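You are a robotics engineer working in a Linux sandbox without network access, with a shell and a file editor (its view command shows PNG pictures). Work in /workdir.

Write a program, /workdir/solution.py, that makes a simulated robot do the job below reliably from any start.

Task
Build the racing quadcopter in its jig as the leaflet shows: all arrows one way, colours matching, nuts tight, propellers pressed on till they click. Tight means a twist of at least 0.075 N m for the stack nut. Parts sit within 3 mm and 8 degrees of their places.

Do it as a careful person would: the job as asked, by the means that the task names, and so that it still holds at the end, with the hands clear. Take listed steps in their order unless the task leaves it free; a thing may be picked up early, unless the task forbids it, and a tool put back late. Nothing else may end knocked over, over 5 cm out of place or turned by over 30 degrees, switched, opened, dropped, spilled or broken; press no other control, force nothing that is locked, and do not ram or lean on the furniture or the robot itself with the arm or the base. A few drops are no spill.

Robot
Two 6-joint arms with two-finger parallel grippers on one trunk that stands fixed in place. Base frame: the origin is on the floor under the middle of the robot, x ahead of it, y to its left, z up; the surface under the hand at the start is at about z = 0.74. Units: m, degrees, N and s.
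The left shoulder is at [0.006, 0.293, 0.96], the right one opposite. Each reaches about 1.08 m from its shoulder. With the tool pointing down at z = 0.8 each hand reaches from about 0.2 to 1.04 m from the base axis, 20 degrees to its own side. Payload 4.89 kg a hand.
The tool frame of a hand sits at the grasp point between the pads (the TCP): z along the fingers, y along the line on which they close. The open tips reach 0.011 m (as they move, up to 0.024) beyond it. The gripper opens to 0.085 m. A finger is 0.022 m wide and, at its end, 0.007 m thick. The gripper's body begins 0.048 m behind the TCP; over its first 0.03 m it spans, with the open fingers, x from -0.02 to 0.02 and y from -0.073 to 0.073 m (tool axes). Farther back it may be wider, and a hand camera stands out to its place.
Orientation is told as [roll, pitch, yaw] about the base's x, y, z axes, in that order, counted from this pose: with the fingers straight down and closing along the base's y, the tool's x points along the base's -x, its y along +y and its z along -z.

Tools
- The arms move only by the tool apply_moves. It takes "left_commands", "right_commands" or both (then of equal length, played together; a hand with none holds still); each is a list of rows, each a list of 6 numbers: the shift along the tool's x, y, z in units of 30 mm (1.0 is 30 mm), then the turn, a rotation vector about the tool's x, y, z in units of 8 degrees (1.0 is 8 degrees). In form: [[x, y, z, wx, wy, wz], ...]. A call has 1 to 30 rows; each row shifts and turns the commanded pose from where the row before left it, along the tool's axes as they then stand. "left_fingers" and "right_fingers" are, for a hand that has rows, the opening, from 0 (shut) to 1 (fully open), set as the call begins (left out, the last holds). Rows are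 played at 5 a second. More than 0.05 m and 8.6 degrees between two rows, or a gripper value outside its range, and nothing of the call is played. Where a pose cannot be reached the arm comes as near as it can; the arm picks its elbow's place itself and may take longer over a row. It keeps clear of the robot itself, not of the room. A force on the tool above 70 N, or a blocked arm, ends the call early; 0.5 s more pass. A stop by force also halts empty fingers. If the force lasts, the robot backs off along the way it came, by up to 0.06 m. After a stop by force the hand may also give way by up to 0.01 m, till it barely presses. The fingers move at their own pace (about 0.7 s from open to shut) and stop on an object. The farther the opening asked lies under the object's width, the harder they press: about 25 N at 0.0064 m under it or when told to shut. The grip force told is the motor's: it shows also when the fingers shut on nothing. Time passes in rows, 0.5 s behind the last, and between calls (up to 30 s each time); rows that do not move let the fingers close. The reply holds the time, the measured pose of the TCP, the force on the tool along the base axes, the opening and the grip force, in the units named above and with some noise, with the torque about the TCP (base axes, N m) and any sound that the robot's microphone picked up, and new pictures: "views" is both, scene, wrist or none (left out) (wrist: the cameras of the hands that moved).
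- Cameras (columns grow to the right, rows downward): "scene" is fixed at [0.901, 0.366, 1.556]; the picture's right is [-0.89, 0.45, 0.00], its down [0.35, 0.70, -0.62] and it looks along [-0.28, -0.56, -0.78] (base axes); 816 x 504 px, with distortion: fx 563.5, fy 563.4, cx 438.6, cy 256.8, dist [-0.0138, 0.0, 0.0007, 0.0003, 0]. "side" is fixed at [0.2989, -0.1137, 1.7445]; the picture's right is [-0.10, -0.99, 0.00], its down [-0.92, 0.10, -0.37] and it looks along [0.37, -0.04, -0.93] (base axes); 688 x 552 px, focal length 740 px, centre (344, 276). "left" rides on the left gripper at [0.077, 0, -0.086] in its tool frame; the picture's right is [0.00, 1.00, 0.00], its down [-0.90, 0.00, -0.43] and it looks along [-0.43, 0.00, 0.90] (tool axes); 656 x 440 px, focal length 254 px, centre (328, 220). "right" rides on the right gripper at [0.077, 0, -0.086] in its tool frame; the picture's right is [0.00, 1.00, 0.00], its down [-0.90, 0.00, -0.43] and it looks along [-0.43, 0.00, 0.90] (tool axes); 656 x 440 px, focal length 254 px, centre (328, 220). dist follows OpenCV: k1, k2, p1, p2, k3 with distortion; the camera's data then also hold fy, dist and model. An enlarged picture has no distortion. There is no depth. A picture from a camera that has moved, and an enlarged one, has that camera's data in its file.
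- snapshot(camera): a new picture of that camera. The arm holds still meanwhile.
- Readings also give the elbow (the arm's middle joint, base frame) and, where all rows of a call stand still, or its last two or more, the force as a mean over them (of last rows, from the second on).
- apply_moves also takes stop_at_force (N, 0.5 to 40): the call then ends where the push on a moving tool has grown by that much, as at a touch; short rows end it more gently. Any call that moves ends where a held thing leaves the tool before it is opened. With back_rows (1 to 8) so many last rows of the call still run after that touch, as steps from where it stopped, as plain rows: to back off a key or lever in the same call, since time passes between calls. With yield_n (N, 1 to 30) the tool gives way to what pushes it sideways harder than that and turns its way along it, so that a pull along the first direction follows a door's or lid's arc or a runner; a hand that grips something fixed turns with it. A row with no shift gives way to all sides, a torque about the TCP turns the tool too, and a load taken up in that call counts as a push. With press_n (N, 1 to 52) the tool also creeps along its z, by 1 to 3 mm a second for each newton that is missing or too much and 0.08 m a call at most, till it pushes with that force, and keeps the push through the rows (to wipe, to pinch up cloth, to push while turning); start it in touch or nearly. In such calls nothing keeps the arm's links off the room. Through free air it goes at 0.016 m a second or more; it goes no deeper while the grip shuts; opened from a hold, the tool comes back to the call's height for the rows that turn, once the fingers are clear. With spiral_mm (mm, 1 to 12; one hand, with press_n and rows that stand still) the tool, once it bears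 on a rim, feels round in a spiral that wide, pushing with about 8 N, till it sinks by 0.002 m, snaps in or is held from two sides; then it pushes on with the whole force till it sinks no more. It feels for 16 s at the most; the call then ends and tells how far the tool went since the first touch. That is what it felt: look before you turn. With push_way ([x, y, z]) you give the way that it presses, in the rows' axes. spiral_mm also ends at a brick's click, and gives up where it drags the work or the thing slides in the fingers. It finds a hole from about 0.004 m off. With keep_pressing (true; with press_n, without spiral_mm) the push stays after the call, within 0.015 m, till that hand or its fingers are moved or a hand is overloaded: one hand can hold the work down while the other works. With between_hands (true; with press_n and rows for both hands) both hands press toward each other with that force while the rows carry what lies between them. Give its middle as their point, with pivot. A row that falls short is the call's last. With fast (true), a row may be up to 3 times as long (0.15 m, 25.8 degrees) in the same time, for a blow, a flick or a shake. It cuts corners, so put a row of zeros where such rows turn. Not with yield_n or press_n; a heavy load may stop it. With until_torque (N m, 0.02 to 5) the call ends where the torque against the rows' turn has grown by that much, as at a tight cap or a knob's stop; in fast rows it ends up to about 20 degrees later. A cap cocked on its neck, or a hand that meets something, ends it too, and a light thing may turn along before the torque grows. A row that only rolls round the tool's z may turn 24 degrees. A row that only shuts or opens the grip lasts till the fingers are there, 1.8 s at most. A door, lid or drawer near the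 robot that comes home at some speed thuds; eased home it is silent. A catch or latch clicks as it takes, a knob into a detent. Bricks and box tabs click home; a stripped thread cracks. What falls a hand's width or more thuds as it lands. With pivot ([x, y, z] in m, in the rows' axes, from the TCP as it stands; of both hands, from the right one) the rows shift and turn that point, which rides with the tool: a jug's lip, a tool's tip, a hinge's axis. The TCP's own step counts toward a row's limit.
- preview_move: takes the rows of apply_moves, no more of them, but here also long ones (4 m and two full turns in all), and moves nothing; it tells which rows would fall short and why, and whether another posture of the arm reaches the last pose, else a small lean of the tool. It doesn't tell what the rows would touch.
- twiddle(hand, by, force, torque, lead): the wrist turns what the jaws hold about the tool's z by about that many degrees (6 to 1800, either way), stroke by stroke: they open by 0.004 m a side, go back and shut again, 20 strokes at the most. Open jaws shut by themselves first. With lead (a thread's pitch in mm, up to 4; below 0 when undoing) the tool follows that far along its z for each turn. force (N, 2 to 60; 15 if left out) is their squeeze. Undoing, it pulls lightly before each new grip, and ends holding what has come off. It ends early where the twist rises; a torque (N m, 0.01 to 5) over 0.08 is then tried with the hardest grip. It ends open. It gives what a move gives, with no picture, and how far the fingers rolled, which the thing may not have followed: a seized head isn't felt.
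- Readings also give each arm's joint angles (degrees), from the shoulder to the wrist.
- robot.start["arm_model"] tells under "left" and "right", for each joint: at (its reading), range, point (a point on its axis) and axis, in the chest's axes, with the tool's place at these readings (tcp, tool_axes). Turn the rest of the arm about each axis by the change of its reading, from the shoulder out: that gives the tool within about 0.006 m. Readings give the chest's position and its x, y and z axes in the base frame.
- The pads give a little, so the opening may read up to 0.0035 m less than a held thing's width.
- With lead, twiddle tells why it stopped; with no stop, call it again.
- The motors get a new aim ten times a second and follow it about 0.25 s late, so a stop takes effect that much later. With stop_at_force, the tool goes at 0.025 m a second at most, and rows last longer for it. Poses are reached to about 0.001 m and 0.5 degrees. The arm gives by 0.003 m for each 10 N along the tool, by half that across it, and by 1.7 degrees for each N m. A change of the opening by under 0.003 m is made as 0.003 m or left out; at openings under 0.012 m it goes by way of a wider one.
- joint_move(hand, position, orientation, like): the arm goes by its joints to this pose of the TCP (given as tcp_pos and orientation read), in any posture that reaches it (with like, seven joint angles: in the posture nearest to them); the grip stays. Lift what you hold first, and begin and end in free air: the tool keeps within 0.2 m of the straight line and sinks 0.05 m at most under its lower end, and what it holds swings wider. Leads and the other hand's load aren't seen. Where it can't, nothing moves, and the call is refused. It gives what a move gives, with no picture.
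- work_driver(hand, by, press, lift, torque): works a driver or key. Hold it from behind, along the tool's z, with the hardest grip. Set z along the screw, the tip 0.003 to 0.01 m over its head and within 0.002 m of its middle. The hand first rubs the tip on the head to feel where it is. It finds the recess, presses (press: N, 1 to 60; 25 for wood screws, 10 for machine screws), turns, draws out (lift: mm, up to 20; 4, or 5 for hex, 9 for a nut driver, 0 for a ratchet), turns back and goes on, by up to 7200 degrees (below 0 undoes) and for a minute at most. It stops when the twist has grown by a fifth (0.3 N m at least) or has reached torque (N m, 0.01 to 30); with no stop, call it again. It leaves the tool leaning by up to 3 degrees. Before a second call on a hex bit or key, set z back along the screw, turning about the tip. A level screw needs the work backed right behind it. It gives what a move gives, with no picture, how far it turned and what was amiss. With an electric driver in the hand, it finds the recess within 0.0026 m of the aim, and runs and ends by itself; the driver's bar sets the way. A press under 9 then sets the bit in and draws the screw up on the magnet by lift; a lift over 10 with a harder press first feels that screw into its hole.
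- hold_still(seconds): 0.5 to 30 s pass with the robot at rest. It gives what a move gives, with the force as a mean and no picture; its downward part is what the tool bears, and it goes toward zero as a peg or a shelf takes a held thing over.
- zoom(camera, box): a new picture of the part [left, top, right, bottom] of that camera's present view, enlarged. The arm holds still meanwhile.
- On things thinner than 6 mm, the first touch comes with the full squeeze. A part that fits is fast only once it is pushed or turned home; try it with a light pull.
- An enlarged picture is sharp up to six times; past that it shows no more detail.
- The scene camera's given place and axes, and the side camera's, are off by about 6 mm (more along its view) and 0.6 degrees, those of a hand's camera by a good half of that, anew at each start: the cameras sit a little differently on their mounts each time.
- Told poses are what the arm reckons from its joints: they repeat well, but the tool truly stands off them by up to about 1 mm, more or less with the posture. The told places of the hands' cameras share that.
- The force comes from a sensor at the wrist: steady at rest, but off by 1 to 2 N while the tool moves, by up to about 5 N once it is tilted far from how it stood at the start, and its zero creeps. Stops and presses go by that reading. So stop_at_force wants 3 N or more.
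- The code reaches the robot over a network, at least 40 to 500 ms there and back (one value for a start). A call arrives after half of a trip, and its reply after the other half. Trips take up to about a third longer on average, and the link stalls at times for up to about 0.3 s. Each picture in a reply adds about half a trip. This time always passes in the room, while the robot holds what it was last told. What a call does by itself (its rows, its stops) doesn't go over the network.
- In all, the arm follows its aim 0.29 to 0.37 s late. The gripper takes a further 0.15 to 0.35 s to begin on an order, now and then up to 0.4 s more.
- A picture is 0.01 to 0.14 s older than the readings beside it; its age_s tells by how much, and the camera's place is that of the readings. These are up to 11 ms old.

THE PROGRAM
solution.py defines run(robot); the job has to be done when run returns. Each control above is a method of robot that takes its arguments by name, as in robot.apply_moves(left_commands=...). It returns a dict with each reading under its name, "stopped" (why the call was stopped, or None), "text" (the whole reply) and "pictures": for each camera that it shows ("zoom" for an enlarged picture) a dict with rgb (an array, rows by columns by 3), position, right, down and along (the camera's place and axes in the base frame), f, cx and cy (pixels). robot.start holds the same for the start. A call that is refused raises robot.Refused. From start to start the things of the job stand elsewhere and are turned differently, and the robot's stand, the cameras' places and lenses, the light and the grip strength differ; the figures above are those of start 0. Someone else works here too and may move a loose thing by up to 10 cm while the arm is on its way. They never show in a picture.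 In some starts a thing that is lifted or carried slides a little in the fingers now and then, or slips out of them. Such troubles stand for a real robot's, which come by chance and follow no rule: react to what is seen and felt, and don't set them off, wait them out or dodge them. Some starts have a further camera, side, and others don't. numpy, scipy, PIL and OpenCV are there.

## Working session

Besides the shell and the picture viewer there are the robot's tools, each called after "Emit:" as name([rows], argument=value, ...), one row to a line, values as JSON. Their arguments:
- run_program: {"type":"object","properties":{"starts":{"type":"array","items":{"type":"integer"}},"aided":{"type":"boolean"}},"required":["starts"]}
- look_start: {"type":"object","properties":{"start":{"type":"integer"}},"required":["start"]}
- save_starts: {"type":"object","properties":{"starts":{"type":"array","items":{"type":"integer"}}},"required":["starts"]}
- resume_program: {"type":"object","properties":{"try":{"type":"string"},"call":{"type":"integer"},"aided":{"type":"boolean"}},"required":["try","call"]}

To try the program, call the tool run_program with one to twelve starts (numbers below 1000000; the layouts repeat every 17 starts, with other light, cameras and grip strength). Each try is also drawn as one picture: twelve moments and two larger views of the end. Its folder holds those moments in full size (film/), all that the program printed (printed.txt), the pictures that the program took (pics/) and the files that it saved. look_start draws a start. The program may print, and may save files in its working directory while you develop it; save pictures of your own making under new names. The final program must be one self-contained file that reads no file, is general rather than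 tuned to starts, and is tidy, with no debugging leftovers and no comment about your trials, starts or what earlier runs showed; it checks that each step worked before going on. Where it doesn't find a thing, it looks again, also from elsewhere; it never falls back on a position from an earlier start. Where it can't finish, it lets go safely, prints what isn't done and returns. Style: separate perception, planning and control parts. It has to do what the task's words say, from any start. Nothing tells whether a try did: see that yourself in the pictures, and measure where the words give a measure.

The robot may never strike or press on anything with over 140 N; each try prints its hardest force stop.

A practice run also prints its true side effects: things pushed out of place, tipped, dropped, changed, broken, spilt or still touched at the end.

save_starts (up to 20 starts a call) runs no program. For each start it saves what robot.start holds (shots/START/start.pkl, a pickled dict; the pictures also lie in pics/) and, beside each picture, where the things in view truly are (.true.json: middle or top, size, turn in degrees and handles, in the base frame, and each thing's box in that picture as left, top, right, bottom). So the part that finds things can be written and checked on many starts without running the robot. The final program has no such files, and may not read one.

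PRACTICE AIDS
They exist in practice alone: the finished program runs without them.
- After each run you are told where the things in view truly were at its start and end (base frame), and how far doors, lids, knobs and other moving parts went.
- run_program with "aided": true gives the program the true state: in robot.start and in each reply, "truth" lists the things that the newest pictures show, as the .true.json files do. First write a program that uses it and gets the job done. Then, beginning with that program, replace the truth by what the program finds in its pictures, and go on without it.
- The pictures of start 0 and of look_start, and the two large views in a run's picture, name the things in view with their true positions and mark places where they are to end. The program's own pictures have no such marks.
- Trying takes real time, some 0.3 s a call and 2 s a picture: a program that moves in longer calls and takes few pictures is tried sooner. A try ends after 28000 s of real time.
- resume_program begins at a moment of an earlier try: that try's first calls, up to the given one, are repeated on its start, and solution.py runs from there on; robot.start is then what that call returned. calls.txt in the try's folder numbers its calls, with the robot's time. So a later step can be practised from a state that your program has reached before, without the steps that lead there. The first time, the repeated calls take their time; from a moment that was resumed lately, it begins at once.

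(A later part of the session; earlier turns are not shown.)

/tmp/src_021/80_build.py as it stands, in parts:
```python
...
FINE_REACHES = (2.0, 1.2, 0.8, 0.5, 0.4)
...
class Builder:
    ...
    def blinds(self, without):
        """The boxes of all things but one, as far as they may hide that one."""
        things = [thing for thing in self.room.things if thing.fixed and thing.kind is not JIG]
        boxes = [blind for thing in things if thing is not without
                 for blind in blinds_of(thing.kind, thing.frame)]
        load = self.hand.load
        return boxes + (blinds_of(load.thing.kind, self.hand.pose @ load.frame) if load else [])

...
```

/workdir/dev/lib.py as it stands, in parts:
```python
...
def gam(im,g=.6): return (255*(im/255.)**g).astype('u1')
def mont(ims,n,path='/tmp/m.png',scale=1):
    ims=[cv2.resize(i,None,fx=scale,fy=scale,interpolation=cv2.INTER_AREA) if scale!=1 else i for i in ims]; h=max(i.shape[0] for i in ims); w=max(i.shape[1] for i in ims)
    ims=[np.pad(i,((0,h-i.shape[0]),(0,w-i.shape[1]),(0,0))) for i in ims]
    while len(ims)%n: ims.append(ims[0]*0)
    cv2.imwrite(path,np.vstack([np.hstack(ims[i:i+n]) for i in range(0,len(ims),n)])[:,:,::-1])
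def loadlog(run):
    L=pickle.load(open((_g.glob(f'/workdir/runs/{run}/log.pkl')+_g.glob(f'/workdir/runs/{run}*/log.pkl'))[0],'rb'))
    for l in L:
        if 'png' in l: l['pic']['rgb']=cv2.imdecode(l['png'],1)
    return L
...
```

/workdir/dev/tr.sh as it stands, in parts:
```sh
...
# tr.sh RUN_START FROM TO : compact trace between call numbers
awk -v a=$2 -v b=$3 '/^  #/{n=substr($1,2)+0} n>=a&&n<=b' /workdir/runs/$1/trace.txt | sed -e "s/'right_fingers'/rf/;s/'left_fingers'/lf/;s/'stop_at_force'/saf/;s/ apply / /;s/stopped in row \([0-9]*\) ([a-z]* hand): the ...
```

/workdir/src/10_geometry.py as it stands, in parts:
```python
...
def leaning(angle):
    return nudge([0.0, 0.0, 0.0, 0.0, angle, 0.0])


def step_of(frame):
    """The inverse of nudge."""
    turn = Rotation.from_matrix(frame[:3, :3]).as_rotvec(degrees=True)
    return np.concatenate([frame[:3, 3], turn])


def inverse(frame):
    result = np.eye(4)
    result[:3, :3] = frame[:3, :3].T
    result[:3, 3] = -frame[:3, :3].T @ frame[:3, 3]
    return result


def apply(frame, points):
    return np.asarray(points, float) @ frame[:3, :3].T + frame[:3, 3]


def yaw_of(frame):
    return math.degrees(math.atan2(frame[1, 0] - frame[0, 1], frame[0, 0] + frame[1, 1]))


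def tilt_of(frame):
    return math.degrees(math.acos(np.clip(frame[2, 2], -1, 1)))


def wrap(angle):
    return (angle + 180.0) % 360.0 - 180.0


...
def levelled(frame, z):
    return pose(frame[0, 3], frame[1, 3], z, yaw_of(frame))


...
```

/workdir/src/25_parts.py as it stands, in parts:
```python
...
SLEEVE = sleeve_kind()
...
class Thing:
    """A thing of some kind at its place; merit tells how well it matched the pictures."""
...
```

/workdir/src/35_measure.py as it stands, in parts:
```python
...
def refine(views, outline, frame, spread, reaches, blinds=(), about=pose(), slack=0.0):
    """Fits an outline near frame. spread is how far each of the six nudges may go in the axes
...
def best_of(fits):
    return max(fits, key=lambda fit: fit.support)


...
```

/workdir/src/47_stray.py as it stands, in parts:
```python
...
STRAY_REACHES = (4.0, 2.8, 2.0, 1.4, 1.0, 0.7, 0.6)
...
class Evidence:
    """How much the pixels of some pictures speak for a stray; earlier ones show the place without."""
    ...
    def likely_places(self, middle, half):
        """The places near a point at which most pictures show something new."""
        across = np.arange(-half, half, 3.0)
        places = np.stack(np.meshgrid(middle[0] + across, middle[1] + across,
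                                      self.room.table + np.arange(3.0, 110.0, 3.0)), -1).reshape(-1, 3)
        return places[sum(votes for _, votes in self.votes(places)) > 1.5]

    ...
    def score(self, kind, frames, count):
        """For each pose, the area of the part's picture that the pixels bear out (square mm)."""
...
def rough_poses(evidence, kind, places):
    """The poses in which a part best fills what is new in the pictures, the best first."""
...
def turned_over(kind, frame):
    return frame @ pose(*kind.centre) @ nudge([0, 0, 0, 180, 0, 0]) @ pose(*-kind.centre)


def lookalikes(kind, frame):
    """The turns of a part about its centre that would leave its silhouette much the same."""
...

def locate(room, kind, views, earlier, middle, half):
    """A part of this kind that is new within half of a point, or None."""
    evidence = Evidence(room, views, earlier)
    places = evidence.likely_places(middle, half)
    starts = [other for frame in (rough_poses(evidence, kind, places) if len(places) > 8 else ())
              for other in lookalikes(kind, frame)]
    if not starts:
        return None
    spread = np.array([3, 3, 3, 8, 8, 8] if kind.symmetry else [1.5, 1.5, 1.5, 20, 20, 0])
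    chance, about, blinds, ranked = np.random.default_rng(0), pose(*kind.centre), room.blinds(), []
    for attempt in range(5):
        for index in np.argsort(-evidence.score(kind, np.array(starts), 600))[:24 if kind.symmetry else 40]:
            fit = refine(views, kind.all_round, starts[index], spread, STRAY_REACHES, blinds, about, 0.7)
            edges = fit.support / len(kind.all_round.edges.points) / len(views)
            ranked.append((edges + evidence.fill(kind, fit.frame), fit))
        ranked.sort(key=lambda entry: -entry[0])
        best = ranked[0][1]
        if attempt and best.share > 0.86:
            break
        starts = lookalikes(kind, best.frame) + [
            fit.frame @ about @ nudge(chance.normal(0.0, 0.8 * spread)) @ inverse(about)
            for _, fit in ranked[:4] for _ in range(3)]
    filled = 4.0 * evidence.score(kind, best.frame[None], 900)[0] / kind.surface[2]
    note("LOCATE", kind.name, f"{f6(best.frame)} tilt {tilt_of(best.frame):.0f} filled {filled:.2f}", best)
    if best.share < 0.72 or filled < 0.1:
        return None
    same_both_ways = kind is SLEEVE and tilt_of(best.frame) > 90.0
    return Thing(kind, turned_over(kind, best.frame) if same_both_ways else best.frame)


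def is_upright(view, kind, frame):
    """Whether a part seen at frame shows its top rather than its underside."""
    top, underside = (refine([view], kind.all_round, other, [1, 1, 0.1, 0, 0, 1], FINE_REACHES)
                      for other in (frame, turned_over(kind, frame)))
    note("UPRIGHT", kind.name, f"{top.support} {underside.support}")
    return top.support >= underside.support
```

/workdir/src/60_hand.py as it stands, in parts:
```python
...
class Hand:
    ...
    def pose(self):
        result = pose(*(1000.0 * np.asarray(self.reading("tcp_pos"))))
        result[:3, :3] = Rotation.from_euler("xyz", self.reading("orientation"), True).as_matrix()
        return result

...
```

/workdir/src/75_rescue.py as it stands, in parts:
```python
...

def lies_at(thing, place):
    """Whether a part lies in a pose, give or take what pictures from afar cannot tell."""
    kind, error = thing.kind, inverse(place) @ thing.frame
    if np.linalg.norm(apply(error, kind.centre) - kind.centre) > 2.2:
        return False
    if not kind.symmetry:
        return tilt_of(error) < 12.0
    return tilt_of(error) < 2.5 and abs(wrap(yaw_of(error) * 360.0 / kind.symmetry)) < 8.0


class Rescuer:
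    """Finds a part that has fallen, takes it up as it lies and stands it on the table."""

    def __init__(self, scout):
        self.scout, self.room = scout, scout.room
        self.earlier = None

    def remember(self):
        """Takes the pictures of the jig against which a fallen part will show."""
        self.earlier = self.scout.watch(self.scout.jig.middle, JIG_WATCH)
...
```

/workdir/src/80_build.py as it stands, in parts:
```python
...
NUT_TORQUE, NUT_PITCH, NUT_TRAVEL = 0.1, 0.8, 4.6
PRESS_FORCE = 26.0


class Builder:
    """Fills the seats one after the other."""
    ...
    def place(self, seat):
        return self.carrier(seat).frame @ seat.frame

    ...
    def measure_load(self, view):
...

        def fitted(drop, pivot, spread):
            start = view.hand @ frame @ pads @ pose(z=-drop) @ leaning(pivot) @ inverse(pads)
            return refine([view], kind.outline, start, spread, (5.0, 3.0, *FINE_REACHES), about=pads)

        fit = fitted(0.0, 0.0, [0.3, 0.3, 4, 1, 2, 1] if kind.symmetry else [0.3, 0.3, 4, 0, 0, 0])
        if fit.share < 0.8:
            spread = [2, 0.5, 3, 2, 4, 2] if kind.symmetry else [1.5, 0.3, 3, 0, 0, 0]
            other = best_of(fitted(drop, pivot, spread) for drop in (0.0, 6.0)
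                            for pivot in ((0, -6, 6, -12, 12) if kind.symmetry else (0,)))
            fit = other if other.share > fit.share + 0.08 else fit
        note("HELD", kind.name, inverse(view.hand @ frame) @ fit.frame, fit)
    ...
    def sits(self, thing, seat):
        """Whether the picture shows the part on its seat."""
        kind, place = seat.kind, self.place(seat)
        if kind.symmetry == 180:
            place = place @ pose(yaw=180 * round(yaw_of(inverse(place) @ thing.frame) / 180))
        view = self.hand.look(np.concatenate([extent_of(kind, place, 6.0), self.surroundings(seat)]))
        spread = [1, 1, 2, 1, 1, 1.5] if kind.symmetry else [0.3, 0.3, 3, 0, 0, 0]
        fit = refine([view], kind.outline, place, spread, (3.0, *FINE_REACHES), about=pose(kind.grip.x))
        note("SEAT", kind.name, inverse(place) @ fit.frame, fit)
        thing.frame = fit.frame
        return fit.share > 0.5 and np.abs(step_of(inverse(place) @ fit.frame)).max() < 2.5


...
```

```bash
cd /workdir && cat src/25_parts.py
```

```text
# ======================================================================================
# The kit: each thing's outline, its solids and how it is held, with z = 0 on its underside
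# ======================================================================================

CORNERS = [(1, 1), (1, -1), (-1, -1), (-1, 1)]
SCREWS = [(20.0 * a, 20.0 * b) for a, b in CORNERS]
SCREW_TOP = 52.6
JIG_BED = 21.4
MOTOR_AT, MOTOR_TOP, SHAFT_TOP = 110.3, 22.9, 30.3

# The paints at their fullest: the logarithms of red and of blue against green.
PAINTS = {"red": (1.3, -0.1), "blue": (-0.45, 0.75), "purple": (1.1, 1.55), "orange": (0.85, -1.05),
          "green": (-0.76, -0.48), "pale green": (-0.3, -0.22), "grey": (0.07, -0.12)}

# An upright prism: a box of half sizes a and b round (x, y), grown by radius.
Solid = namedtuple("Solid", "x y a b radius foot top")
# The pads close across width at x, their tips at that height, with the hand at one of the turns.
Grip = namedtuple("Grip", "x width height turns")
ANY_TURN, SQUARE_TURNS = tuple(range(-180, 180, 15)), (0, 90, 180, -90)
ALONG_EDGE = (0.0, -15.0, 15.0)
# A way to pinch a part that lies anyhow: the pads close along the y of frame, across width.
Hold = namedtuple("Hold", "frame width")


class Kind:
    """A kind of thing. It looks the same again after a turn by symmetry (0 for any turn).

    Its solids enclose it. Its body, where given, is its exact shape in solids, and blades tells
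    how far points lie outside the rest of it."""

    def __init__(self, name, colour, outline, solids, symmetry, grip=None, holds=(), underside=(),
                 body=None, blades=None):
        self.name, self.colour, self.outline, self.solids = name, colour, outline, solids
        self.symmetry, self.grip, self.holds = symmetry, grip, holds
        self.underside, self.body, self.blades = underside, body or solids, blades

    def shape(self, points):
        """How far points lie outside it; below zero they are inside."""
        distance = outside(self.body, points)
        return np.minimum(distance, self.blades(points)) if self.blades else distance

    @cached_property
    def centre(self):
        core = core_of(self)[0]
        return np.array([core.x, 0.0, (core.foot + core.top) / 2])

    @cached_property
    def reach(self):
        """How far it reaches from its centre."""
        return float(np.linalg.norm(self.surface[0] - self.centre, axis=1).max())

    @cached_property
    def all_round(self):
        """Its outline as seen from any side."""
        marks = picked(self.outline.edges, np.abs(self.outline.edges.side) != NEAR)
        rims = joined([chain(rim_of(solid), solid.foot, solid.top) for solid in self.body])
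        rims = picked(rims, self.shape(rims.points + 0.5 * np.cross(rims.tangents, [0, 0, 1.0])) > 0.2)
        rods = [(s.x, s.y, s.radius, s.foot, s.top) for s in self.body if not s.a]
        return Outline([marks, rims, *self.underside], rods, self.shape)

    @cached_property
    def surface(self):
        """Points all over it in no order, their outward normals, and its whole area."""
        corners, gap = extent_of(self, np.eye(4)), 0.7
        axes = [np.arange(low - 1.0, high + 1.0, gap) for low, high in zip(corners.min(0), corners.max(0))]
        points = np.stack(np.meshgrid(*axes), -1).reshape(-1, 3)
        points = points[np.abs(self.shape(points)) < gap / 2]
        normals = unit(np.stack([self.shape(points + way) - self.shape(points - way)
                                 for way in 0.1 * np.eye(3)], 1))
        points -= normals * self.shape(points)[:, None]
        outer = np.flatnonzero(self.shape(points + 0.5 * normals) > 0.2)
        chosen = np.random.default_rng(0).permutation(outer)[:1600]
        return points[chosen], normals[chosen], len(outer) * gap ** 2


def beside(solid, points):
    """How far points, given in the thing's axes, lie to the side of one of its solids."""
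    x, y = np.abs(points[..., 0] - solid.x) - solid.a, np.abs(points[..., 1] - solid.y) - solid.b
    return np.hypot(np.maximum(x, 0), np.maximum(y, 0)) + np.minimum(np.maximum(x, y), 0) - solid.radius


def outside(solids, points):
    """How far points lie outside the solids; below zero they are inside."""
    z = points[..., 2]
    return np.min([np.maximum(beside(solid, points), np.maximum(solid.foot - z, z - solid.top))
                   for solid in solids], axis=0)


def rim_of(solid):
    """The corners of a solid's rim, once round and back to the first."""
    count = max(1, round(solid.radius / 2))
    corners = [(solid.x + a * solid.a + solid.radius * math.cos(turn),
                solid.y + b * solid.b + solid.radius * math.sin(turn))
               for quarter, (a, b) in enumerate([(1, 1), (-1, 1), (-1, -1), (1, -1)])
               for turn in np.pi / 2 * (quarter + np.linspace(0.0, 1.0, count + 2))]
    return [corner for corner, last in zip([*corners, corners[0]], [corners[-2], *corners])
            if math.dist(corner, last) > 0.01]


def bores(places, radius, shade=EITHER, count=20):
    """The mouths of holes in an underside."""
    return [moved(circle(0, 0, 0, radius, shade, BELOW, count), pose(x, y) @ leaning(180))
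            for x, y in places]


def pinches(x, z, width, turns, offsets=(0.0,)):
    return [Hold(pose(x, 0.0, z, turn) @ pose(x=offset), width) for turn in turns for offset in offsets]


def end_pinches(height):
    """Holds by the two flat ends of a drum."""
    return [Hold(nudge([0.0, 0.0, height / 2, roll, 0.0, 0.0]), height) for roll in (90.0, -90.0)]


def block(x0, x1, half_width, foot, top):
    return Solid((x0 + x1) / 2, 0.0, (x1 - x0) / 2, half_width, 0.0, foot, top)


def drum(x, y, radius, foot, top):
    return Solid(x, y, 0.0, 0.0, radius, foot, top)


def board(foot, top):
    return Solid(0.0, 0.0, 23.0, 23.0, 4.0, foot, top)


def patch(x, y, a, b, z, shade, gap=2.0):
    return moved(rectangle(-a, a, b, z, shade, gap=gap), pose(x, y))


def board_rim(foot, top):
    return joined([moved(chain([(27, -23), (27, 23)], foot, top), pose(yaw=turn))
                   for turn in (0, 90, 180, 270)])


def jig_kind():
    pieces = [arrow(61.1, 80.9, 97.5, 4.9, 13.3, 9.0, LIGHTER)]
    for turn in (0, 180):
        pieces += [moved(line((*a, JIG_BED), (*b, JIG_BED), LIGHTER), pose(yaw=turn))
                   for a, b in (((11, -31.1), (56.2, -31.1)), ((56.2, -31.1), (56.2, -11)),
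                                ((56.2, 11), (56.2, 31.1)), ((56.2, 31.1), (11, 31.1)))]
    solids = [block(-99.5, 99.5, 99.5, 0, 9), block(-56.2, 56.2, 31.1, 9, JIG_BED)]
    for a, b in CORNERS:
        pieces += [circle(78.1 * a, 78.1 * b, 24.1, 11.8, side=FAR, count=30),
                   circle(78.1 * a, 78.1 * b, 9.0, 11.8, side=NEAR, count=30)]
        solids.append(drum(78.1 * a, 78.1 * b, 12, 9, 24.1))
    solids += [Solid(54.3 * sign, 0, 1.8, 8.5, 0, JIG_BED, 27) for sign in (1, -1)]
    solids += [Solid(0, 29.3 * sign, 8.5, 1.8, 0, JIG_BED, 27) for sign in (1, -1)]
    return Kind("jig", "pale green", Outline(pieces), solids, 360)


def bottom_plate_kind():
    rim = [[(-25, -27), (25, -27)], [(27, -25), (27, -15)], [(28, -13.8), (40, -12.8)]]
    pieces = [moved(chain(corners, 0.0, 2.6), pose(yaw=turn)) for corners in rim for turn in (0, 180)]
    pieces += [moved(chain([(27, 15), (27, 25)], 0.0, 2.6), pose(yaw=turn)) for turn in (0, 180)]
    pieces += [chain([(-28, 13.8), (-51, 12)], 0.0, 2.6), chain([(-52, 11), (-52, -11)], 0.0, 2.6),
               arrow(32.0, 39.8, 46.5, 2.0, 5.4, 25.2, LIGHTER, gap=1.0),
               rectangle(30.2, 47.4, 10.2, 25.0, side=FAR, trim=2.0),
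               rectangle(-47.9, -32.9, 7.8, 11.1, side=FAR, trim=2.0)]
    pieces += [circle(x, y, SCREW_TOP, 1.45, side=FAR, count=12) for x, y in SCREWS]
    rods = [(x, y, 2.2, 8.0, 50.0) for x, y in SCREWS]
    solids = [block(-27, 27, 27, 0, 2.6), block(-52, 52, 13, 0, 2.6), block(29.5, 48, 10.6, 2.6, 25.2),
              block(48, 55, 6.5, 8, 21), block(-48, -32.5, 8, 2.6, 11.2),
              *(drum(x, y, 2.2, 2.6, SCREW_TOP) for x, y in SCREWS)]
    return Kind("bottom plate", "grey", Outline(pieces, rods), solids, 360,
                Grip(39.0, 21.0, 9.0, (0, 180)),
                pinches(39.0, 16.0, 21.0, (0, 180)) + pinches(0.0, 1.3, 54.0, (0, 180))
                + pinches(0.0, 1.3, 54.0, (90, -90), (-20.0, 20.0)))


def motor_face():
    marks = [moved(patch(9.3, 0, 1.96, 1.96, MOTOR_TOP, EITHER, gap=1.0), pose(MOTOR_AT, 0, 0, turn))
             for turn in range(0, 360, 60)]
    return joined([*marks, circle(MOTOR_AT, 0, MOTOR_TOP, 13.1, side=FAR, count=48)])


def motor_arm_kind(colour):
    foot = circle(MOTOR_AT, 0, 0.0, 14.8, side=NEAR, count=48)
    pieces = [circle(12.7, 0, 4.7, 2.5), circle(28.3, 0, 4.7, 2.5), motor_face(),
              chain([(92, 7.5), (9.3, 7.5), (1.8, 0), (9.3, -7.5), (92, -7.5)], 0.0, 4.7),
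              rectangle(41.2, 49.0, 6.3, 8.1, LIGHTER, gap=1.2),
              picked(foot, foot.points[:, 0] > 99)]
    solids = [block(4, 100, 7.5, 0, 4.7), block(41, 49, 6.3, 4.7, 8.1),
              drum(MOTOR_AT, 0, 14.8, 0, MOTOR_TOP), drum(MOTOR_AT, 0, 2, MOTOR_TOP, SHAFT_TOP)]
    return Kind(f"{colour} motor arm", colour, Outline(pieces), solids, 360,
                Grip(MOTOR_AT, 28.0, 8.5, ANY_TURN),
                pinches(MOTOR_AT, 15.0, 28.0, ANY_TURN) + pinches(70.0, 2.3, 15.0, (0, 180), (-9, 9)),
                bores([(12.7, 0), (28.3, 0)], 2.5))


def speed_controller_kind():
    pieces = [circle(x, y, 8.0, 2.72, DARKER) for x, y in SCREWS]
    pieces += [arrow(-9.0, 5.35, 17.0, 3.4, 9.4, 8.0, DARKER),
               rectangle(-27.1, 27.1, 27.1, 8.0, side=FAR, trim=4.0)]
    pieces += [patch(0, y, 13.05, 0.55, 8.0, DARKER, gap=4.0) for y in (-24.05, -18.05, 18.05, 24.05)]
    return Kind("speed controller", "grey", Outline(pieces), [board(0, 8)], 360,
                Grip(0.0, 54.0, 1.0, SQUARE_TURNS), pinches(0.0, 4.0, 54.0, SQUARE_TURNS, ALONG_EDGE),
                bores(SCREWS, 2.72))


def flight_controller_kind():
    pieces = [circle(x, y, 2.0, 2.77) for x, y in SCREWS]
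    pieces += [arrow(-9.7, 0.8, 9.7, 2.64, 7.2, 11.7, LIGHTER, gap=1.0), board_rim(0.0, 2.0)]
    return Kind("flight controller", "green", Outline(pieces),
                [board(0, 2), block(-12, 12, 12, 2, 11.7), block(-28.5, -23, 4.5, 2, 5.2)], 360,
                Grip(0.0, 24.0, 3.6, SQUARE_TURNS),
                pinches(0.0, 7.0, 24.0, SQUARE_TURNS) + pinches(0.0, 1.0, 54.0, (0, 180), ALONG_EDGE),
                bores(SCREWS, 2.77))


def top_plate_kind():
    pieces = [circle(x, y, 15.1, 2.7, DARKER) for x, y in SCREWS]
    pieces += [arrow(-14.1, 1.4, 14.3, 3.78, 10.3, 15.1, LIGHTER),
               rectangle(-27.05, 27.05, 27.05, 15.1, side=FAR, trim=4.0)]
    return Kind("top plate", "orange", Outline(pieces), [board(0, 15.1)], 360,
                Grip(0.0, 54.0, 2.0, SQUARE_TURNS), pinches(0.0, 12.0, 54.0, SQUARE_TURNS, ALONG_EDGE),
                bores(SCREWS, 2.7) + bores(SCREWS, 5.6),
                [board(12.2, 15.1), *(drum(x, y, 5.8, 0, 12.2) for x, y in SCREWS)])


def sleeve_kind():
    pieces = [circle(0, 0, 12.0, 2.75, DARKER, count=32), circle(0, 0, 11.9, 6.05, side=FAR, count=32),
              circle(0, 0, 0.1, 6.15, side=NEAR, count=24)]
    return Kind("spacer sleeve", "grey", Outline(pieces, [(0, 0, 6.2, 1.0, 11.0)]),
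                [drum(0, 0, 6.2, 0, 12)], 0, Grip(0.0, 12.4, 1.8, ANY_TURN),
                pinches(0.0, 6.0, 12.4, ANY_TURN) + end_pinches(12.0), bores([(0, 0)], 2.75, DARKER, 32))


def nut_kind():
    pieces = [circle(0, 0, 13.0, 2.73, DARKER, count=32), circle(0, 0, 13.0, 7.62, side=FAR, count=40),
              circle(0, 0, 2.8, 7.8, side=NEAR, count=24)]
    return Kind("stack nut", "purple", Outline(pieces, [(0, 0, 7.83, 4.0, 11.0)]),
                [drum(0, 0, 7.9, 0, 13)], 0, Grip(0.0, 15.7, 3.0, ANY_TURN),
                pinches(0.0, 7.5, 15.7, ANY_TURN) + end_pinches(13.0),
                bores([(0, 0)], 2.73, DARKER, 32) + bores([(0, 0)], 5.2), [drum(0, 0, 5.3, 0, 3), drum(0, 0, 7.8, 3, 13)])


def propeller_kind(colour, twist):
    blade = [(10, 3.55, 2.8), (16, 4.95, 3.05), (24, 7.2, 3.55), (32, 7.65, 3.3), (40, 7.2, 2.7),
             (48, 5.85, 1.85), (54, 3.95, 1.15), (57, 1.6, 0.5)]
    rim = [(x, -y, 6.2 - twist * z) for x, y, z in blade] \
        + [(x, y, 6.2 + twist * z) for x, y, z in reversed(blade)]
    pieces = [moved(line(a, b, side=ALWAYS), pose(yaw=turn))
              for a, b in zip(rim, rim[1:]) for turn in (0, 180)]
    pieces.append(circle(0, 0, 12.4, 7.9, count=48))
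    solids = [drum(0, 0, 8, 0, 12.4), Solid(0, 0, 50, 0.5, 7, 2.5, 10)]

    def blades(points):
        x, y, z = np.moveaxis(points, -1, 0)
        half, rise = (np.interp(np.abs(x), *np.transpose(blade)[[0, column]]) for column in (1, 2))
        off_blade = np.abs(z - 6.2 - twist * np.sign(x) * y * rise / half) - 0.8
        return np.max([off_blade, np.abs(y) - half, np.abs(x) - 57.0], axis=0)

    return Kind(f"{colour} propeller", colour, Outline(pieces), solids, 180,
                Grip(0.0, 15.9, 2.5, (0, 180)), pinches(0.0, 6.2, 15.9, (0, 180)) + end_pinches(12.4),
                bores([(0, 0)], 2.7, DARKER, 48) + bores([(0, 0)], 7.9, EITHER, 48), solids[:1], blades)


JIG = jig_kind()
BOTTOM_PLATE = bottom_plate_kind()
MOTOR_ARM = {colour: motor_arm_kind(colour) for colour in ("red", "blue")}
SPEED_CONTROLLER = speed_controller_kind()
SLEEVE = sleeve_kind()
FLIGHT_CONTROLLER = flight_controller_kind()
TOP_PLATE = top_plate_kind()
NUT = nut_kind()
PROPELLER = {"red": propeller_kind("red", 1), "blue": propeller_kind("blue", -1)}
PARTS = [BOTTOM_PLATE, *MOTOR_ARM.values(), SPEED_CONTROLLER, SLEEVE, FLIGHT_CONTROLLER, TOP_PLATE,
         NUT, *PROPELLER.values()]


def blinds_of(kind, frame):
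    """The thing's solids as boxes that hide what lies behind them."""
    return [(frame @ pose(s.x, s.y, (s.foot + s.top) / 2),
             np.array([s.a + s.radius, s.b + s.radius, (s.top - s.foot) / 2])) for s in kind.solids]


def extent_of(kind, frame, margin=0.0):
    """The corners of the thing's solids, grown sideways by the margin."""
    return apply(frame, [(s.x + i * (s.a + s.radius + margin), s.y + j * (s.b + s.radius + margin), z)
                         for s in kind.solids for i, j in CORNERS for z in (s.foot, s.top)])


def core_of(kind):
    """The solid in which the largest circle fits, and that circle's radius."""
    solid = max(kind.solids, key=lambda s: min(s.a, s.b) + s.radius)
    return solid, min(solid.a, solid.b) + solid.radius


class Thing:
    """A thing of some kind at its place; merit tells how well it matched the pictures."""

    def __init__(self, kind, frame, merit=1.0, tint=(0.0, 0.0), fixed=False):
        self.kind, self.frame, self.merit, self.tint, self.fixed = kind, frame, merit, tint, fixed

    @property
    def middle(self):
        return apply(self.frame, self.kind.centre)

    def extent(self, margin=0.0):
        return extent_of(self.kind, self.frame, margin)

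    def covers(self, point):
        local = apply(inverse(self.frame), point)
        return any(beside(solid, local) < 3.0 for solid in self.kind.solids)
```

```bash
cd /workdir && cat > /tmp/a.py <<'E'
exec(open('/workdir/dev/lib.py').read())
L=loadlog('023_start13')
mont([gam(L[i]['pic']['rgb'],.7) for i in (134,135,129,136)],2)
E
python3 /tmp/a.py
```

```text
(no output)
```

View /tmp/m.png

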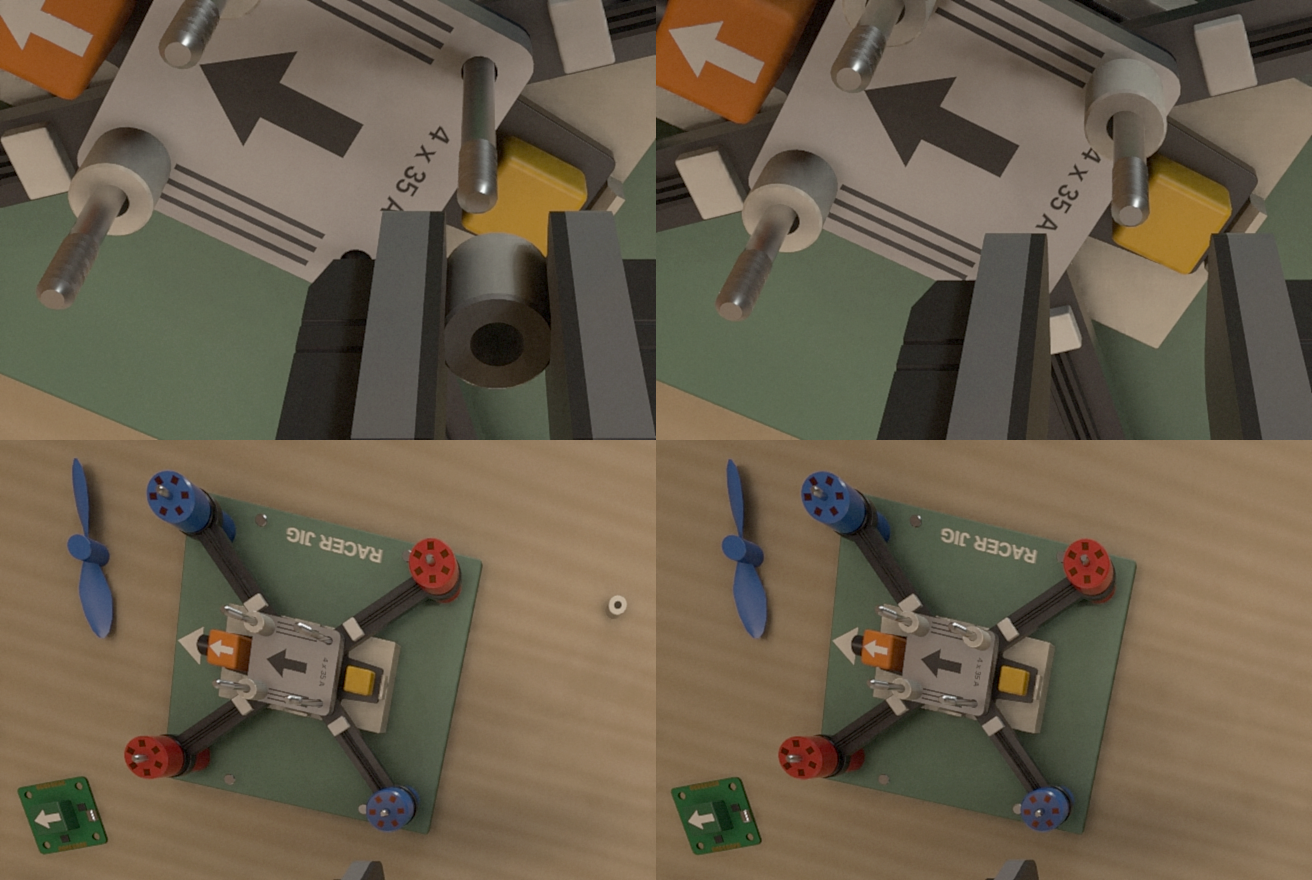

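```bash
cd /workdir && f(){ echo "== $1"; sed -n "$2p" runs/023_start$1/trace.txt | sed -e "s/'right_fingers'/rf/;s/'left_fingers'/lf/;s/'stop_at_force'/saf/;s/ apply / /;s/, /,/g" | cut -c1-150; }; f 13 128,134; f 13 243,260; f 2 180,199; f 0 718,739; grep -h "^UPRIGHT" runs/023_*/trace.txt | awk '{n=NF; k=$2" "$3; d=$(n-1)-$n; a[k]=a[k]" "$(n-1)"/"$n} END{for(k in a) print k": "a[k]}'
```

```text
== 13
UPRIGHT red motor arm 64 -115
  #106 t=169.6 r 2  p=[716.0,176.1,798.9] o=[-0.1,-0.1,72.3] F=[0.0,0.1,-0.1] w=36.3 g=0.0
  #107 t=171.8 r 7 {saf: 5.0} p=[715.4,176.3,771.8] o=[-0.1,-0.1,72.3] F=[0.1,0.4,-0.1] w=36.3 g=0.1
  #108 t=173.9 r 4 {rf: 0.0} p=[715.4,176.2,771.0] o=[-0.1,-0.1,72.3] F=[0.3,0.5,0.3] w=0.0 g=23.9
  #109 t=176.1 r 4 {rf: 0.424} p=[715.4,176.2,771.0] o=[-0.1,-0.1,72.3] F=[0.1,0.5,0.6] w=35.9 g=0.1
  #110 t=177.2 r 2  p=[715.6,175.9,826.0] o=[-0.1,-0.2,72.3] F=[0.5,0.4,0.1] w=35.9 g=0.0
  #111 t=180.1 r 10 {rf: 1.0} p=[733.6,71.3,1022.0] o=[0.0,-0.9,0.2] F=[0.4,0.4,-0.2] w=85.1 g=0.1
== 13
  #195 t=345.6 r 16 {rf: 0.424} p=[820.7,114.5,826.1] o=[0.0,-9.8,26.3] F=[-0.2,-0.2,0.1] w=36.3 g=0.0
  #196 pic78 right f=700.7
CONFIRM red motor arm [-1.55,1.38,-0.02,-0.61,0.0,0.0] share 0.87 sup 202
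UPRIGHT red motor arm 75 -197
  #197 t=347.1 r 2  p=[820.7,113.1,798.9] o=[0.1,-9.9,26.3] F=[-1.1,0.8,0.0] w=36.3 g=0.1
  #198 t=349.3 r 7 {saf: 5.0} p=[820.0,114.3,771.7] o=[0.1,-9.9,25.8] F=[0.3,0.4,-0.2] w=36.3 g=0.1
  #199 t=351.3 r 4 {rf: 0.0} p=[820.0,114.3,771.8] o=[0.0,-9.9,25.8] F=[0.2,0.4,-0.3] w=27.8 g=29.4
  #200 pic79 right f=571.4
GRASP red motor arm [0.46,-0.63,-0.01,0.39,0.0,0.0] share 0.79 sup 136
  #201 t=353.0 r 2  p=[819.7,114.2,811.1] o=[0.1,-9.9,25.8] F=[0.4,0.2,-2.0] w=28.1 g=30.4
  #202 t=354.1 r 2  p=[789.3,75.8,811.0] o=[0.1,-9.9,25.8] F=[0.0,0.1,0.0] w=28.1 g=29.8
  #203 t=355.3 r 2  p=[788.9,75.9,788.8] o=[-0.8,-10.3,26.5] F=[0.1,0.2,1.5] w=28.1 g=30.3
  #204 t=357.1 r 5 {saf: 4.0} p=[789.2,76.1,776.7] o=[-0.3,-10.2,26.1] F=[0.1,-0.4,0.7] w=27.4 g=30.5 stopped in row 5 (right hand): the force on the 
  #205 t=359.1 r 4 {rf: 0.4} p=[789.3,76.0,776.8] o=[0.3,-10.1,26.0] F=[-0.1,-0.2,-0.2] w=34.4 g=0.0
  #206 t=360.6 r 4  p=[789.3,76.1,831.3] o=[0.3,-10.1,26.0] F=[-0.6,0.3,-0.7] w=34.4 g=0.1
  #207 t=363.6 r 11 {rf: 0.424} p=[792.2,77.1,826.2] o=[0.2,0.0,101.5] F=[0.4,0.2,0.8] w=34.4 g=0.1
  #208 pic80 right f=451.7
CONFIRM red motor arm [-0.43,-1.0,0.0,0.3,0.0,0.0] share 0.59 sup -3
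== 2
  #144 t=225.8 l 24 {lf: 0.424} p=[970.1,83.5,824.2] o=[0.2,-19.6,-14.4] F=[0.5,0.5,0.0] w=36.5 g=0.1
  #145 pic59 left f=758.2
CONFIRM red motor arm [1.0,0.27,-0.0,0.12,0.0,0.0] share 0.90 sup 161
UPRIGHT red motor arm 75 -47
  #146 t=227.1 l 2  p=[968.0,84.2,797.6] o=[-0.1,-20.3,-14.3] F=[0.6,0.4,0.5] w=36.5 g=0.1
  #147 t=229.2 l 7 {saf: 5.0} p=[968.0,84.2,771.3] o=[-0.1,-20.3,-14.3] F=[0.4,-0.2,0.5] w=36.5 g=0.1
  #148 t=231.3 l 4 {lf: 0.0} p=[968.1,84.2,771.3] o=[-0.1,-20.3,-14.3] F=[0.2,0.0,0.7] w=27.5 g=40.6
  #149 pic60 left f=934.4
GRASP red motor arm [-0.41,-0.04,0.01,-0.17,-0.0,-0.0] share 0.69 sup 34
  #150 t=234.2 l 10  p=[968.0,84.5,956.1] o=[-0.1,-20.2,-14.3] F=[0.1,0.3,-0.1] w=27.5 g=40.6
  #151 t=237.1 l 11  p=[859.0,-40.1,820.5] o=[0.1,-20.2,-59.3] F=[0.6,-0.3,-0.3] w=27.5 g=40.9
  #152 t=238.2 l 2  p=[859.0,-40.5,787.1] o=[0.1,-20.3,-59.2] F=[0.4,-0.3,0.1] w=27.5 g=40.8
  #153 t=240.2 l 5 {saf: 4.0} p=[859.5,-40.5,771.2] o=[0.0,-20.2,-59.2] F=[0.6,0.2,1.0] w=27.5 g=40.4 stopped in row 5 (left hand): the force on the t
  #154 t=242.1 l 4 {lf: 0.4} p=[859.5,-40.5,771.2] o=[0.0,-20.2,-59.2] F=[0.6,-0.2,0.6] w=34.3 g=0.0
  #155 t=243.6 l 4  p=[859.6,-40.5,826.2] o=[0.1,-20.3,-59.2] F=[0.2,0.3,0.0] w=34.3 g=0.1
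  #156 t=249.2 l 24 {lf: 1.0} p=[403.1,422.3,1099.5] o=[-0.3,0.3,-0.2] F=[0.6,0.1,0.6] w=85.3 g=0.1
  #157 t=254.3 r 22 {rf: 0.424} p=[863.6,-48.0,844.5] o=[0.2,0.3,90.7] F=[0.5,-1.0,0.3] w=35.6 g=0.0
  #158 t=255.3 r 1  p=[864.6,-48.6,827.1] o=[-0.2,-0.3,90.6] F=[-0.4,0.2,0.1] w=35.6 g=0.0
  #159 pic61 right f=434.2
CONFIRM red motor arm [-1.23,3.33,-0.0,-0.05,0.0,0.0] share 0.11 sup -312
== 0
LOCATE blue propeller [541.87,-469.88,739.95,165.85,-0.25,0.13] tilt 0 filled 1.27 share 0.99 sup 580
  #567 t=1505.0 r 7 {rf: 0.281} p=[542.2,-469.9,822.1] o=[-0.3,-0.1,-14.3] F=[0.6,0.4,0.1] w=24.0 g=0.0
  #568 pic179 right f=590.9
CONFIRM blue propeller [0.03,-0.45,-0.0,0.11,0.0,0.0] share 1.00 sup 148
UPRIGHT blue propeller 197 145
  #569 t=1506.3 r 2  p=[542.0,-469.9,784.1] o=[0.3,0.0,-14.3] F=[-0.2,0.7,1.1] w=23.7 g=0.1
  #570 t=1508.1 r 5 {saf: 5.0} p=[542.1,-469.7,767.1] o=[-0.1,0.1,-13.9] F=[-0.1,0.4,0.7] w=23.7 g=0.0
  #571 t=1510.3 r 4 {rf: 0.0} p=[542.0,-469.8,767.1] o=[-0.1,0.1,-13.9] F=[-0.1,0.6,0.7] w=15.9 g=24.7
  #572 pic180 right f=504.0
GRASP blue propeller [-0.36,-0.12,0.01,0.05,-0.0,0.0] share 0.92 sup 110
  #573 t=1511.6 r 2  p=[541.9,-469.5,805.2] o=[-0.1,0.1,-13.9] F=[0.1,1.1,-0.7] w=15.9 g=25.0
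  #574 t=1514.1 r 9  p=[572.3,-239.6,836.2] o=[-0.1,0.1,-57.6] F=[0.3,-0.3,0.1] w=15.9 g=24.5
  #575 pic181 right f=531.6
HELD blue propeller [1.48,-0.03,1.22,-3.51,-0.43,-10.74] share 0.53 sup -24
  #576 t=1516.0 r 4  p=[572.1,-240.0,876.1] o=[-0.1,-0.1,-57.6] F=[-0.3,0.6,-0.2] w=15.9 g=24.2
  #577 t=1518.8 r 6  p=[557.9,-371.9,804.6] o=[-0.1,0.1,-10.0] F=[0.2,1.3,0.0] w=15.9 g=24.9
  #578 t=1519.7 r 1  p=[557.7,-372.2,793.4] o=[-0.1,0.1,-10.0] F=[0.0,0.6,0.2] w=15.9 g=24.9
  #579 t=1522.3 r 9 {saf: 4.0} p=[558.1,-371.9,766.1] o=[0.4,0.0,-10.0] F=[-0.2,0.4,1.5] w=15.9 g=24.8 stopped in row 9 (right hand): the force on the
  #580 t=1524.2 r 4 {rf: 0.281} p=[558.0,-371.9,766.1] o=[0.4,0.0,-10.0] F=[0.0,0.5,0.6] w=24.0 g=0.0
  #581 t=1525.6 r 3  p=[557.8,-372.0,810.7] o=[0.4,0.0,-10.0] F=[0.9,0.6,-0.1] w=24.0 g=0.2
  #582 t=1526.7 r 2  p=[557.5,-371.8,871.0] o=[0.4,0.0,-10.0] F=[0.1,0.5,0.0] w=24.0 g=0.2
  #583 t=1528.9 r 7 {rf: 1.0} p=[651.7,-212.0,933.0] o=[-0.5,18.9,-0.4] F=[1.2,0.2,-0.5] w=85.2 g=0.1
red propeller:  195/123 187/125 197/125 199/127 187/115 190/118 182/110 196/124 187/115
stack nut:  75/-35 65/-30 85/-37 67/-15 63/-5 50/-47 68/-52 78/-45 68/-47 80/-62 80/-52 73/-50 63/-57
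flight controller:  198/167 170/161 162/140
blue propeller:  190/123 197/145 194/122 178/121 192/143 185/113 192/120 181/109 180/108
top plate:  242/-327 174/-406 222/-354
red motor:  146/-56 201/-210 186/-96 64/-115 153/-51 75/-197 182/-49 147/-50 145/-117 75/-47 161/-101 159/-80 106/-67
bottom plate:  450/-178 365/-281 472/-359 323/-362
speed controller:  321/196 321/196 321/196 318/196 318/193 278/153 316/191
blue motor:  161/-76 155/-42 143/-72 177/-72 138/-58 168/-73 165/-156 173/-51 124/-74 75/-57 142/-52
```

```bash
cd /workdir && grep -h "^HELD" runs/023_*/trace.txt | awk '{s=$(NF-2); if (s<0.8) print}' | cut -c1-120; cat > /tmp/a.py <<'E'
exec(open('/workdir/dev/lib.py').read())
L=loadlog('023_start0')
mont([gam(L[i]['pic']['rgb'],.7) for i in (180,181)],2)
E
python3 /tmp/a.py
```

```text
HELD blue propeller [1.48, -0.03, 1.22, -3.51, -0.43, -10.74] share 0.53 sup -24
```

View /tmp/m.png

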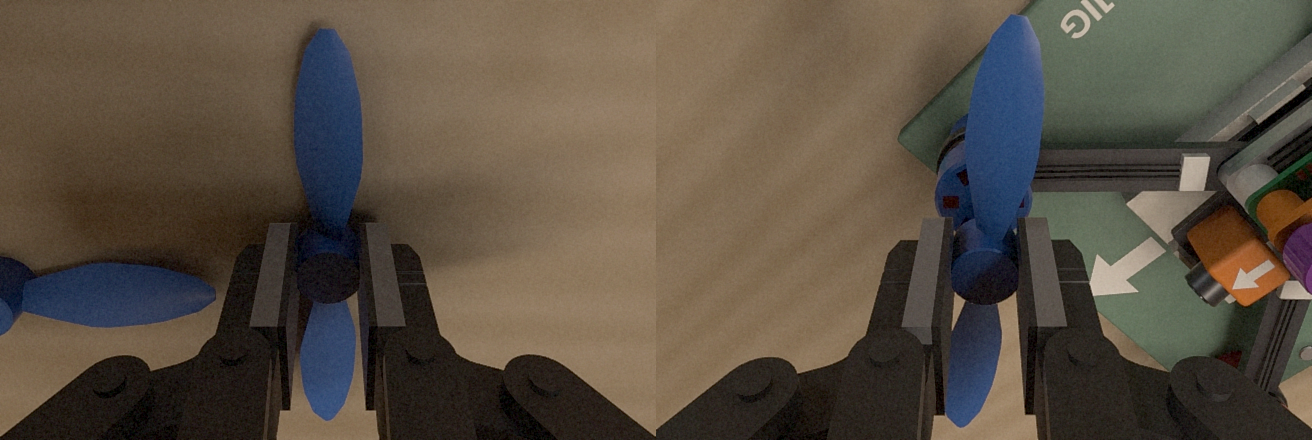

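```bash
cd /workdir && cp -r src bak/src_023 && python3 - <<'E'
import re
def sub(f,a,b):
    s=open(f).read(); assert s.count(a)==1,(f,a,s.count(a)); open(f,'w').write(s.replace(a,b))
B='src/80_build.py'
sub(B,'''        def fitted(drop, pivot, spread):
            start = view.hand @ frame @ pads @ pose(z=-drop) @ leaning(pivot) @ inverse(pads)
            return refine([view], kind.outline, start, spread, (5.0, 3.0, *FINE_REACHES), about=pads)

        fit = fitted(0.0, 0.0, [0.3, 0.3, 4, 1, 2, 1] if kind.symmetry else [0.3, 0.3, 4, 0, 0, 0])
        if fit.share < 0.8:
            spread = [2, 0.5, 3, 2, 4, 2] if kind.symmetry else [1.5, 0.3, 3, 0, 0, 0]
            other = best_of(fitted(drop, pivot, spread) for drop in (0.0, 6.0)
                            for pivot in ((0, -6, 6, -12, 12) if kind.symmetry else (0,)))
''','''        def fitted(slide, spread):
            start = view.hand @ frame @ pads @ slide @ inverse(pads)
            return refine([view], kind.outline, start, spread, (5.0, 3.0, *FINE_REACHES), about=pads)

        fit = fitted(pose(), [0.3, 0.3, 4, 1, 2, 1] if kind.symmetry else [0.3, 0.3, 4, 0, 0, 0])
        if fit.share < 0.8:
            spread = [2, 0.5, 3, 2, 4, 3] if kind.symmetry else [1.5, 0.3, 3, 0, 0, 0]
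            other = best_of(fitted(pose(z=-drop) @ turn, spread) for drop in (0.0, 6.0)
                            for turn in (TURNS_IN_HAND if kind.symmetry else [pose()]))
''')
sub(B,'''PRESS_FORCE = 26.0
''','''PRESS_FORCE = 26.0
TURNS_IN_HAND = [pose(yaw=swing) @ leaning(pivot) for swing in (0, -4, 4, -8, 8, -12, 12)
                 for pivot in (0, -6, 6, -12, 12) if abs(swing) + abs(pivot) <= 14]
''')
sub(B,'''        spread = [1, 1, 2, 1, 1, 1.5] if kind.symmetry else [0.3, 0.3, 3, 0, 0, 0]
        fit = refine([view], kind.outline, place, spread, (3.0, *FINE_REACHES), about=pose(kind.grip.x))
''','''        spread = [1, 1, 2, 1, 1, 1.5] if kind.symmetry else [0.6, 0.6, 2, 0, 0, 0]
        fit = best_of(refine([view], kind.outline, start, spread, (3.0, *FINE_REACHES), self.room.blinds(),
                             pose(kind.grip.x)) for start in (place, levelled(thing.frame, place[2, 3])))
''')
sub(B,'''        return fit.share > 0.5 and np.abs(step_of(inverse(place) @ fit.frame)).max() < 2.5
''','''        return fit.share > 0.5 and lies_at(thing, place)
''')
S='src/47_stray.py'
sub(S,'''def locate(room, kind, views, earlier, middle, half):
    """A part of this kind that is new within half of a point, or None."""
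    evidence = Evidence(room, views, earlier)
    places = evidence.likely_places(middle, half)
    starts = [other for frame in (rough_poses(evidence, kind, places) if len(places) > 8 else ())
              for other in lookalikes(kind, frame)]
    if not starts:
        return None
''','''def lies_at(thing, place):
    """Whether a part lies in a pose, give or take what pictures cannot tell."""
    kind, error = thing.kind, inverse(place) @ thing.frame
    if np.linalg.norm(apply(error, kind.centre) - kind.centre) > 2.4:
        return False
    if not kind.symmetry:
        return tilt_of(error) < 12.0
    return tilt_of(error) < 2.5 and abs(wrap(yaw_of(error) * 360.0 / kind.symmetry)) < 8.0


def locate(room, kind, views, earlier, middle, half, seats=()):
    """A part of this kind that is new within half of a point or lies in one of the poses, or None."""
    evidence = Evidence(room, views, earlier)
    places = evidence.likely_places(middle, half)
    starts = [other for frame in (rough_poses(evidence, kind, places) if len(places) > 8 else ())
              for other in lookalikes(kind, frame)]
    if not starts and not seats:
        return None
''')
sub(S,'''        for index in np.argsort(-evidence.score(kind, np.array(starts), 600))[:24 if kind.symmetry else 40]:
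            fit = refine(views, kind.all_round, starts[index], spread, STRAY_REACHES, blinds, about, 0.7)
''','''        order = np.argsort(-evidence.score(kind, np.array(starts), 600)) if starts else []
        for start in [*seats, *(starts[index] for index in order[:24 if kind.symmetry else 40])]:
            fit = refine(views, kind.all_round, start, spread, STRAY_REACHES, blinds, about, 0.7)
''')
sub(S,'''    if best.share < 0.72 or filled < 0.1:
        return None
    same_both_ways = kind is SLEEVE and tilt_of(best.frame) > 90.0
    return Thing(kind, turned_over(kind, best.frame) if same_both_ways else best.frame)
''','''    same_both_ways = kind is SLEEVE and tilt_of(best.frame) > 90.0
    thing = Thing(kind, turned_over(kind, best.frame) if same_both_ways else best.frame)
    return thing if best.share > 0.72 and (filled > 0.1 or any(lies_at(thing, seat) for seat in seats)) else None
''')
sub(S,'return top.support >= underside.support','return top.support > underside.support - 15')
R='src/75_rescue.py'
s=open(R).read(); i=s.index('def lies_at'); j=s.index('class Rescuer'); open(R,'w').write(s[:i]+s[j:])
E
sed -n 1,62p src/75_rescue.py | grep -n "place" 
```

```text
39:            note("ODD", kind.name, np.round(self.room.odd_places(near)).tolist())
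40:            for place in self.room.odd_places(near)[:count]:
41:                if sum(np.hypot(*(place - other)) < 30.0 for other in tried) < 2:
42:                    tried.append(place)
43:                    yield self.seek_at(kind, place)
47:    def recover(self, kind, near, carefully=False, place=None):
48:        """Makes a stray a loose part again. Should it lie in its place, it is returned instead."""
55:            if place is not None and lies_at(thing, place):
```

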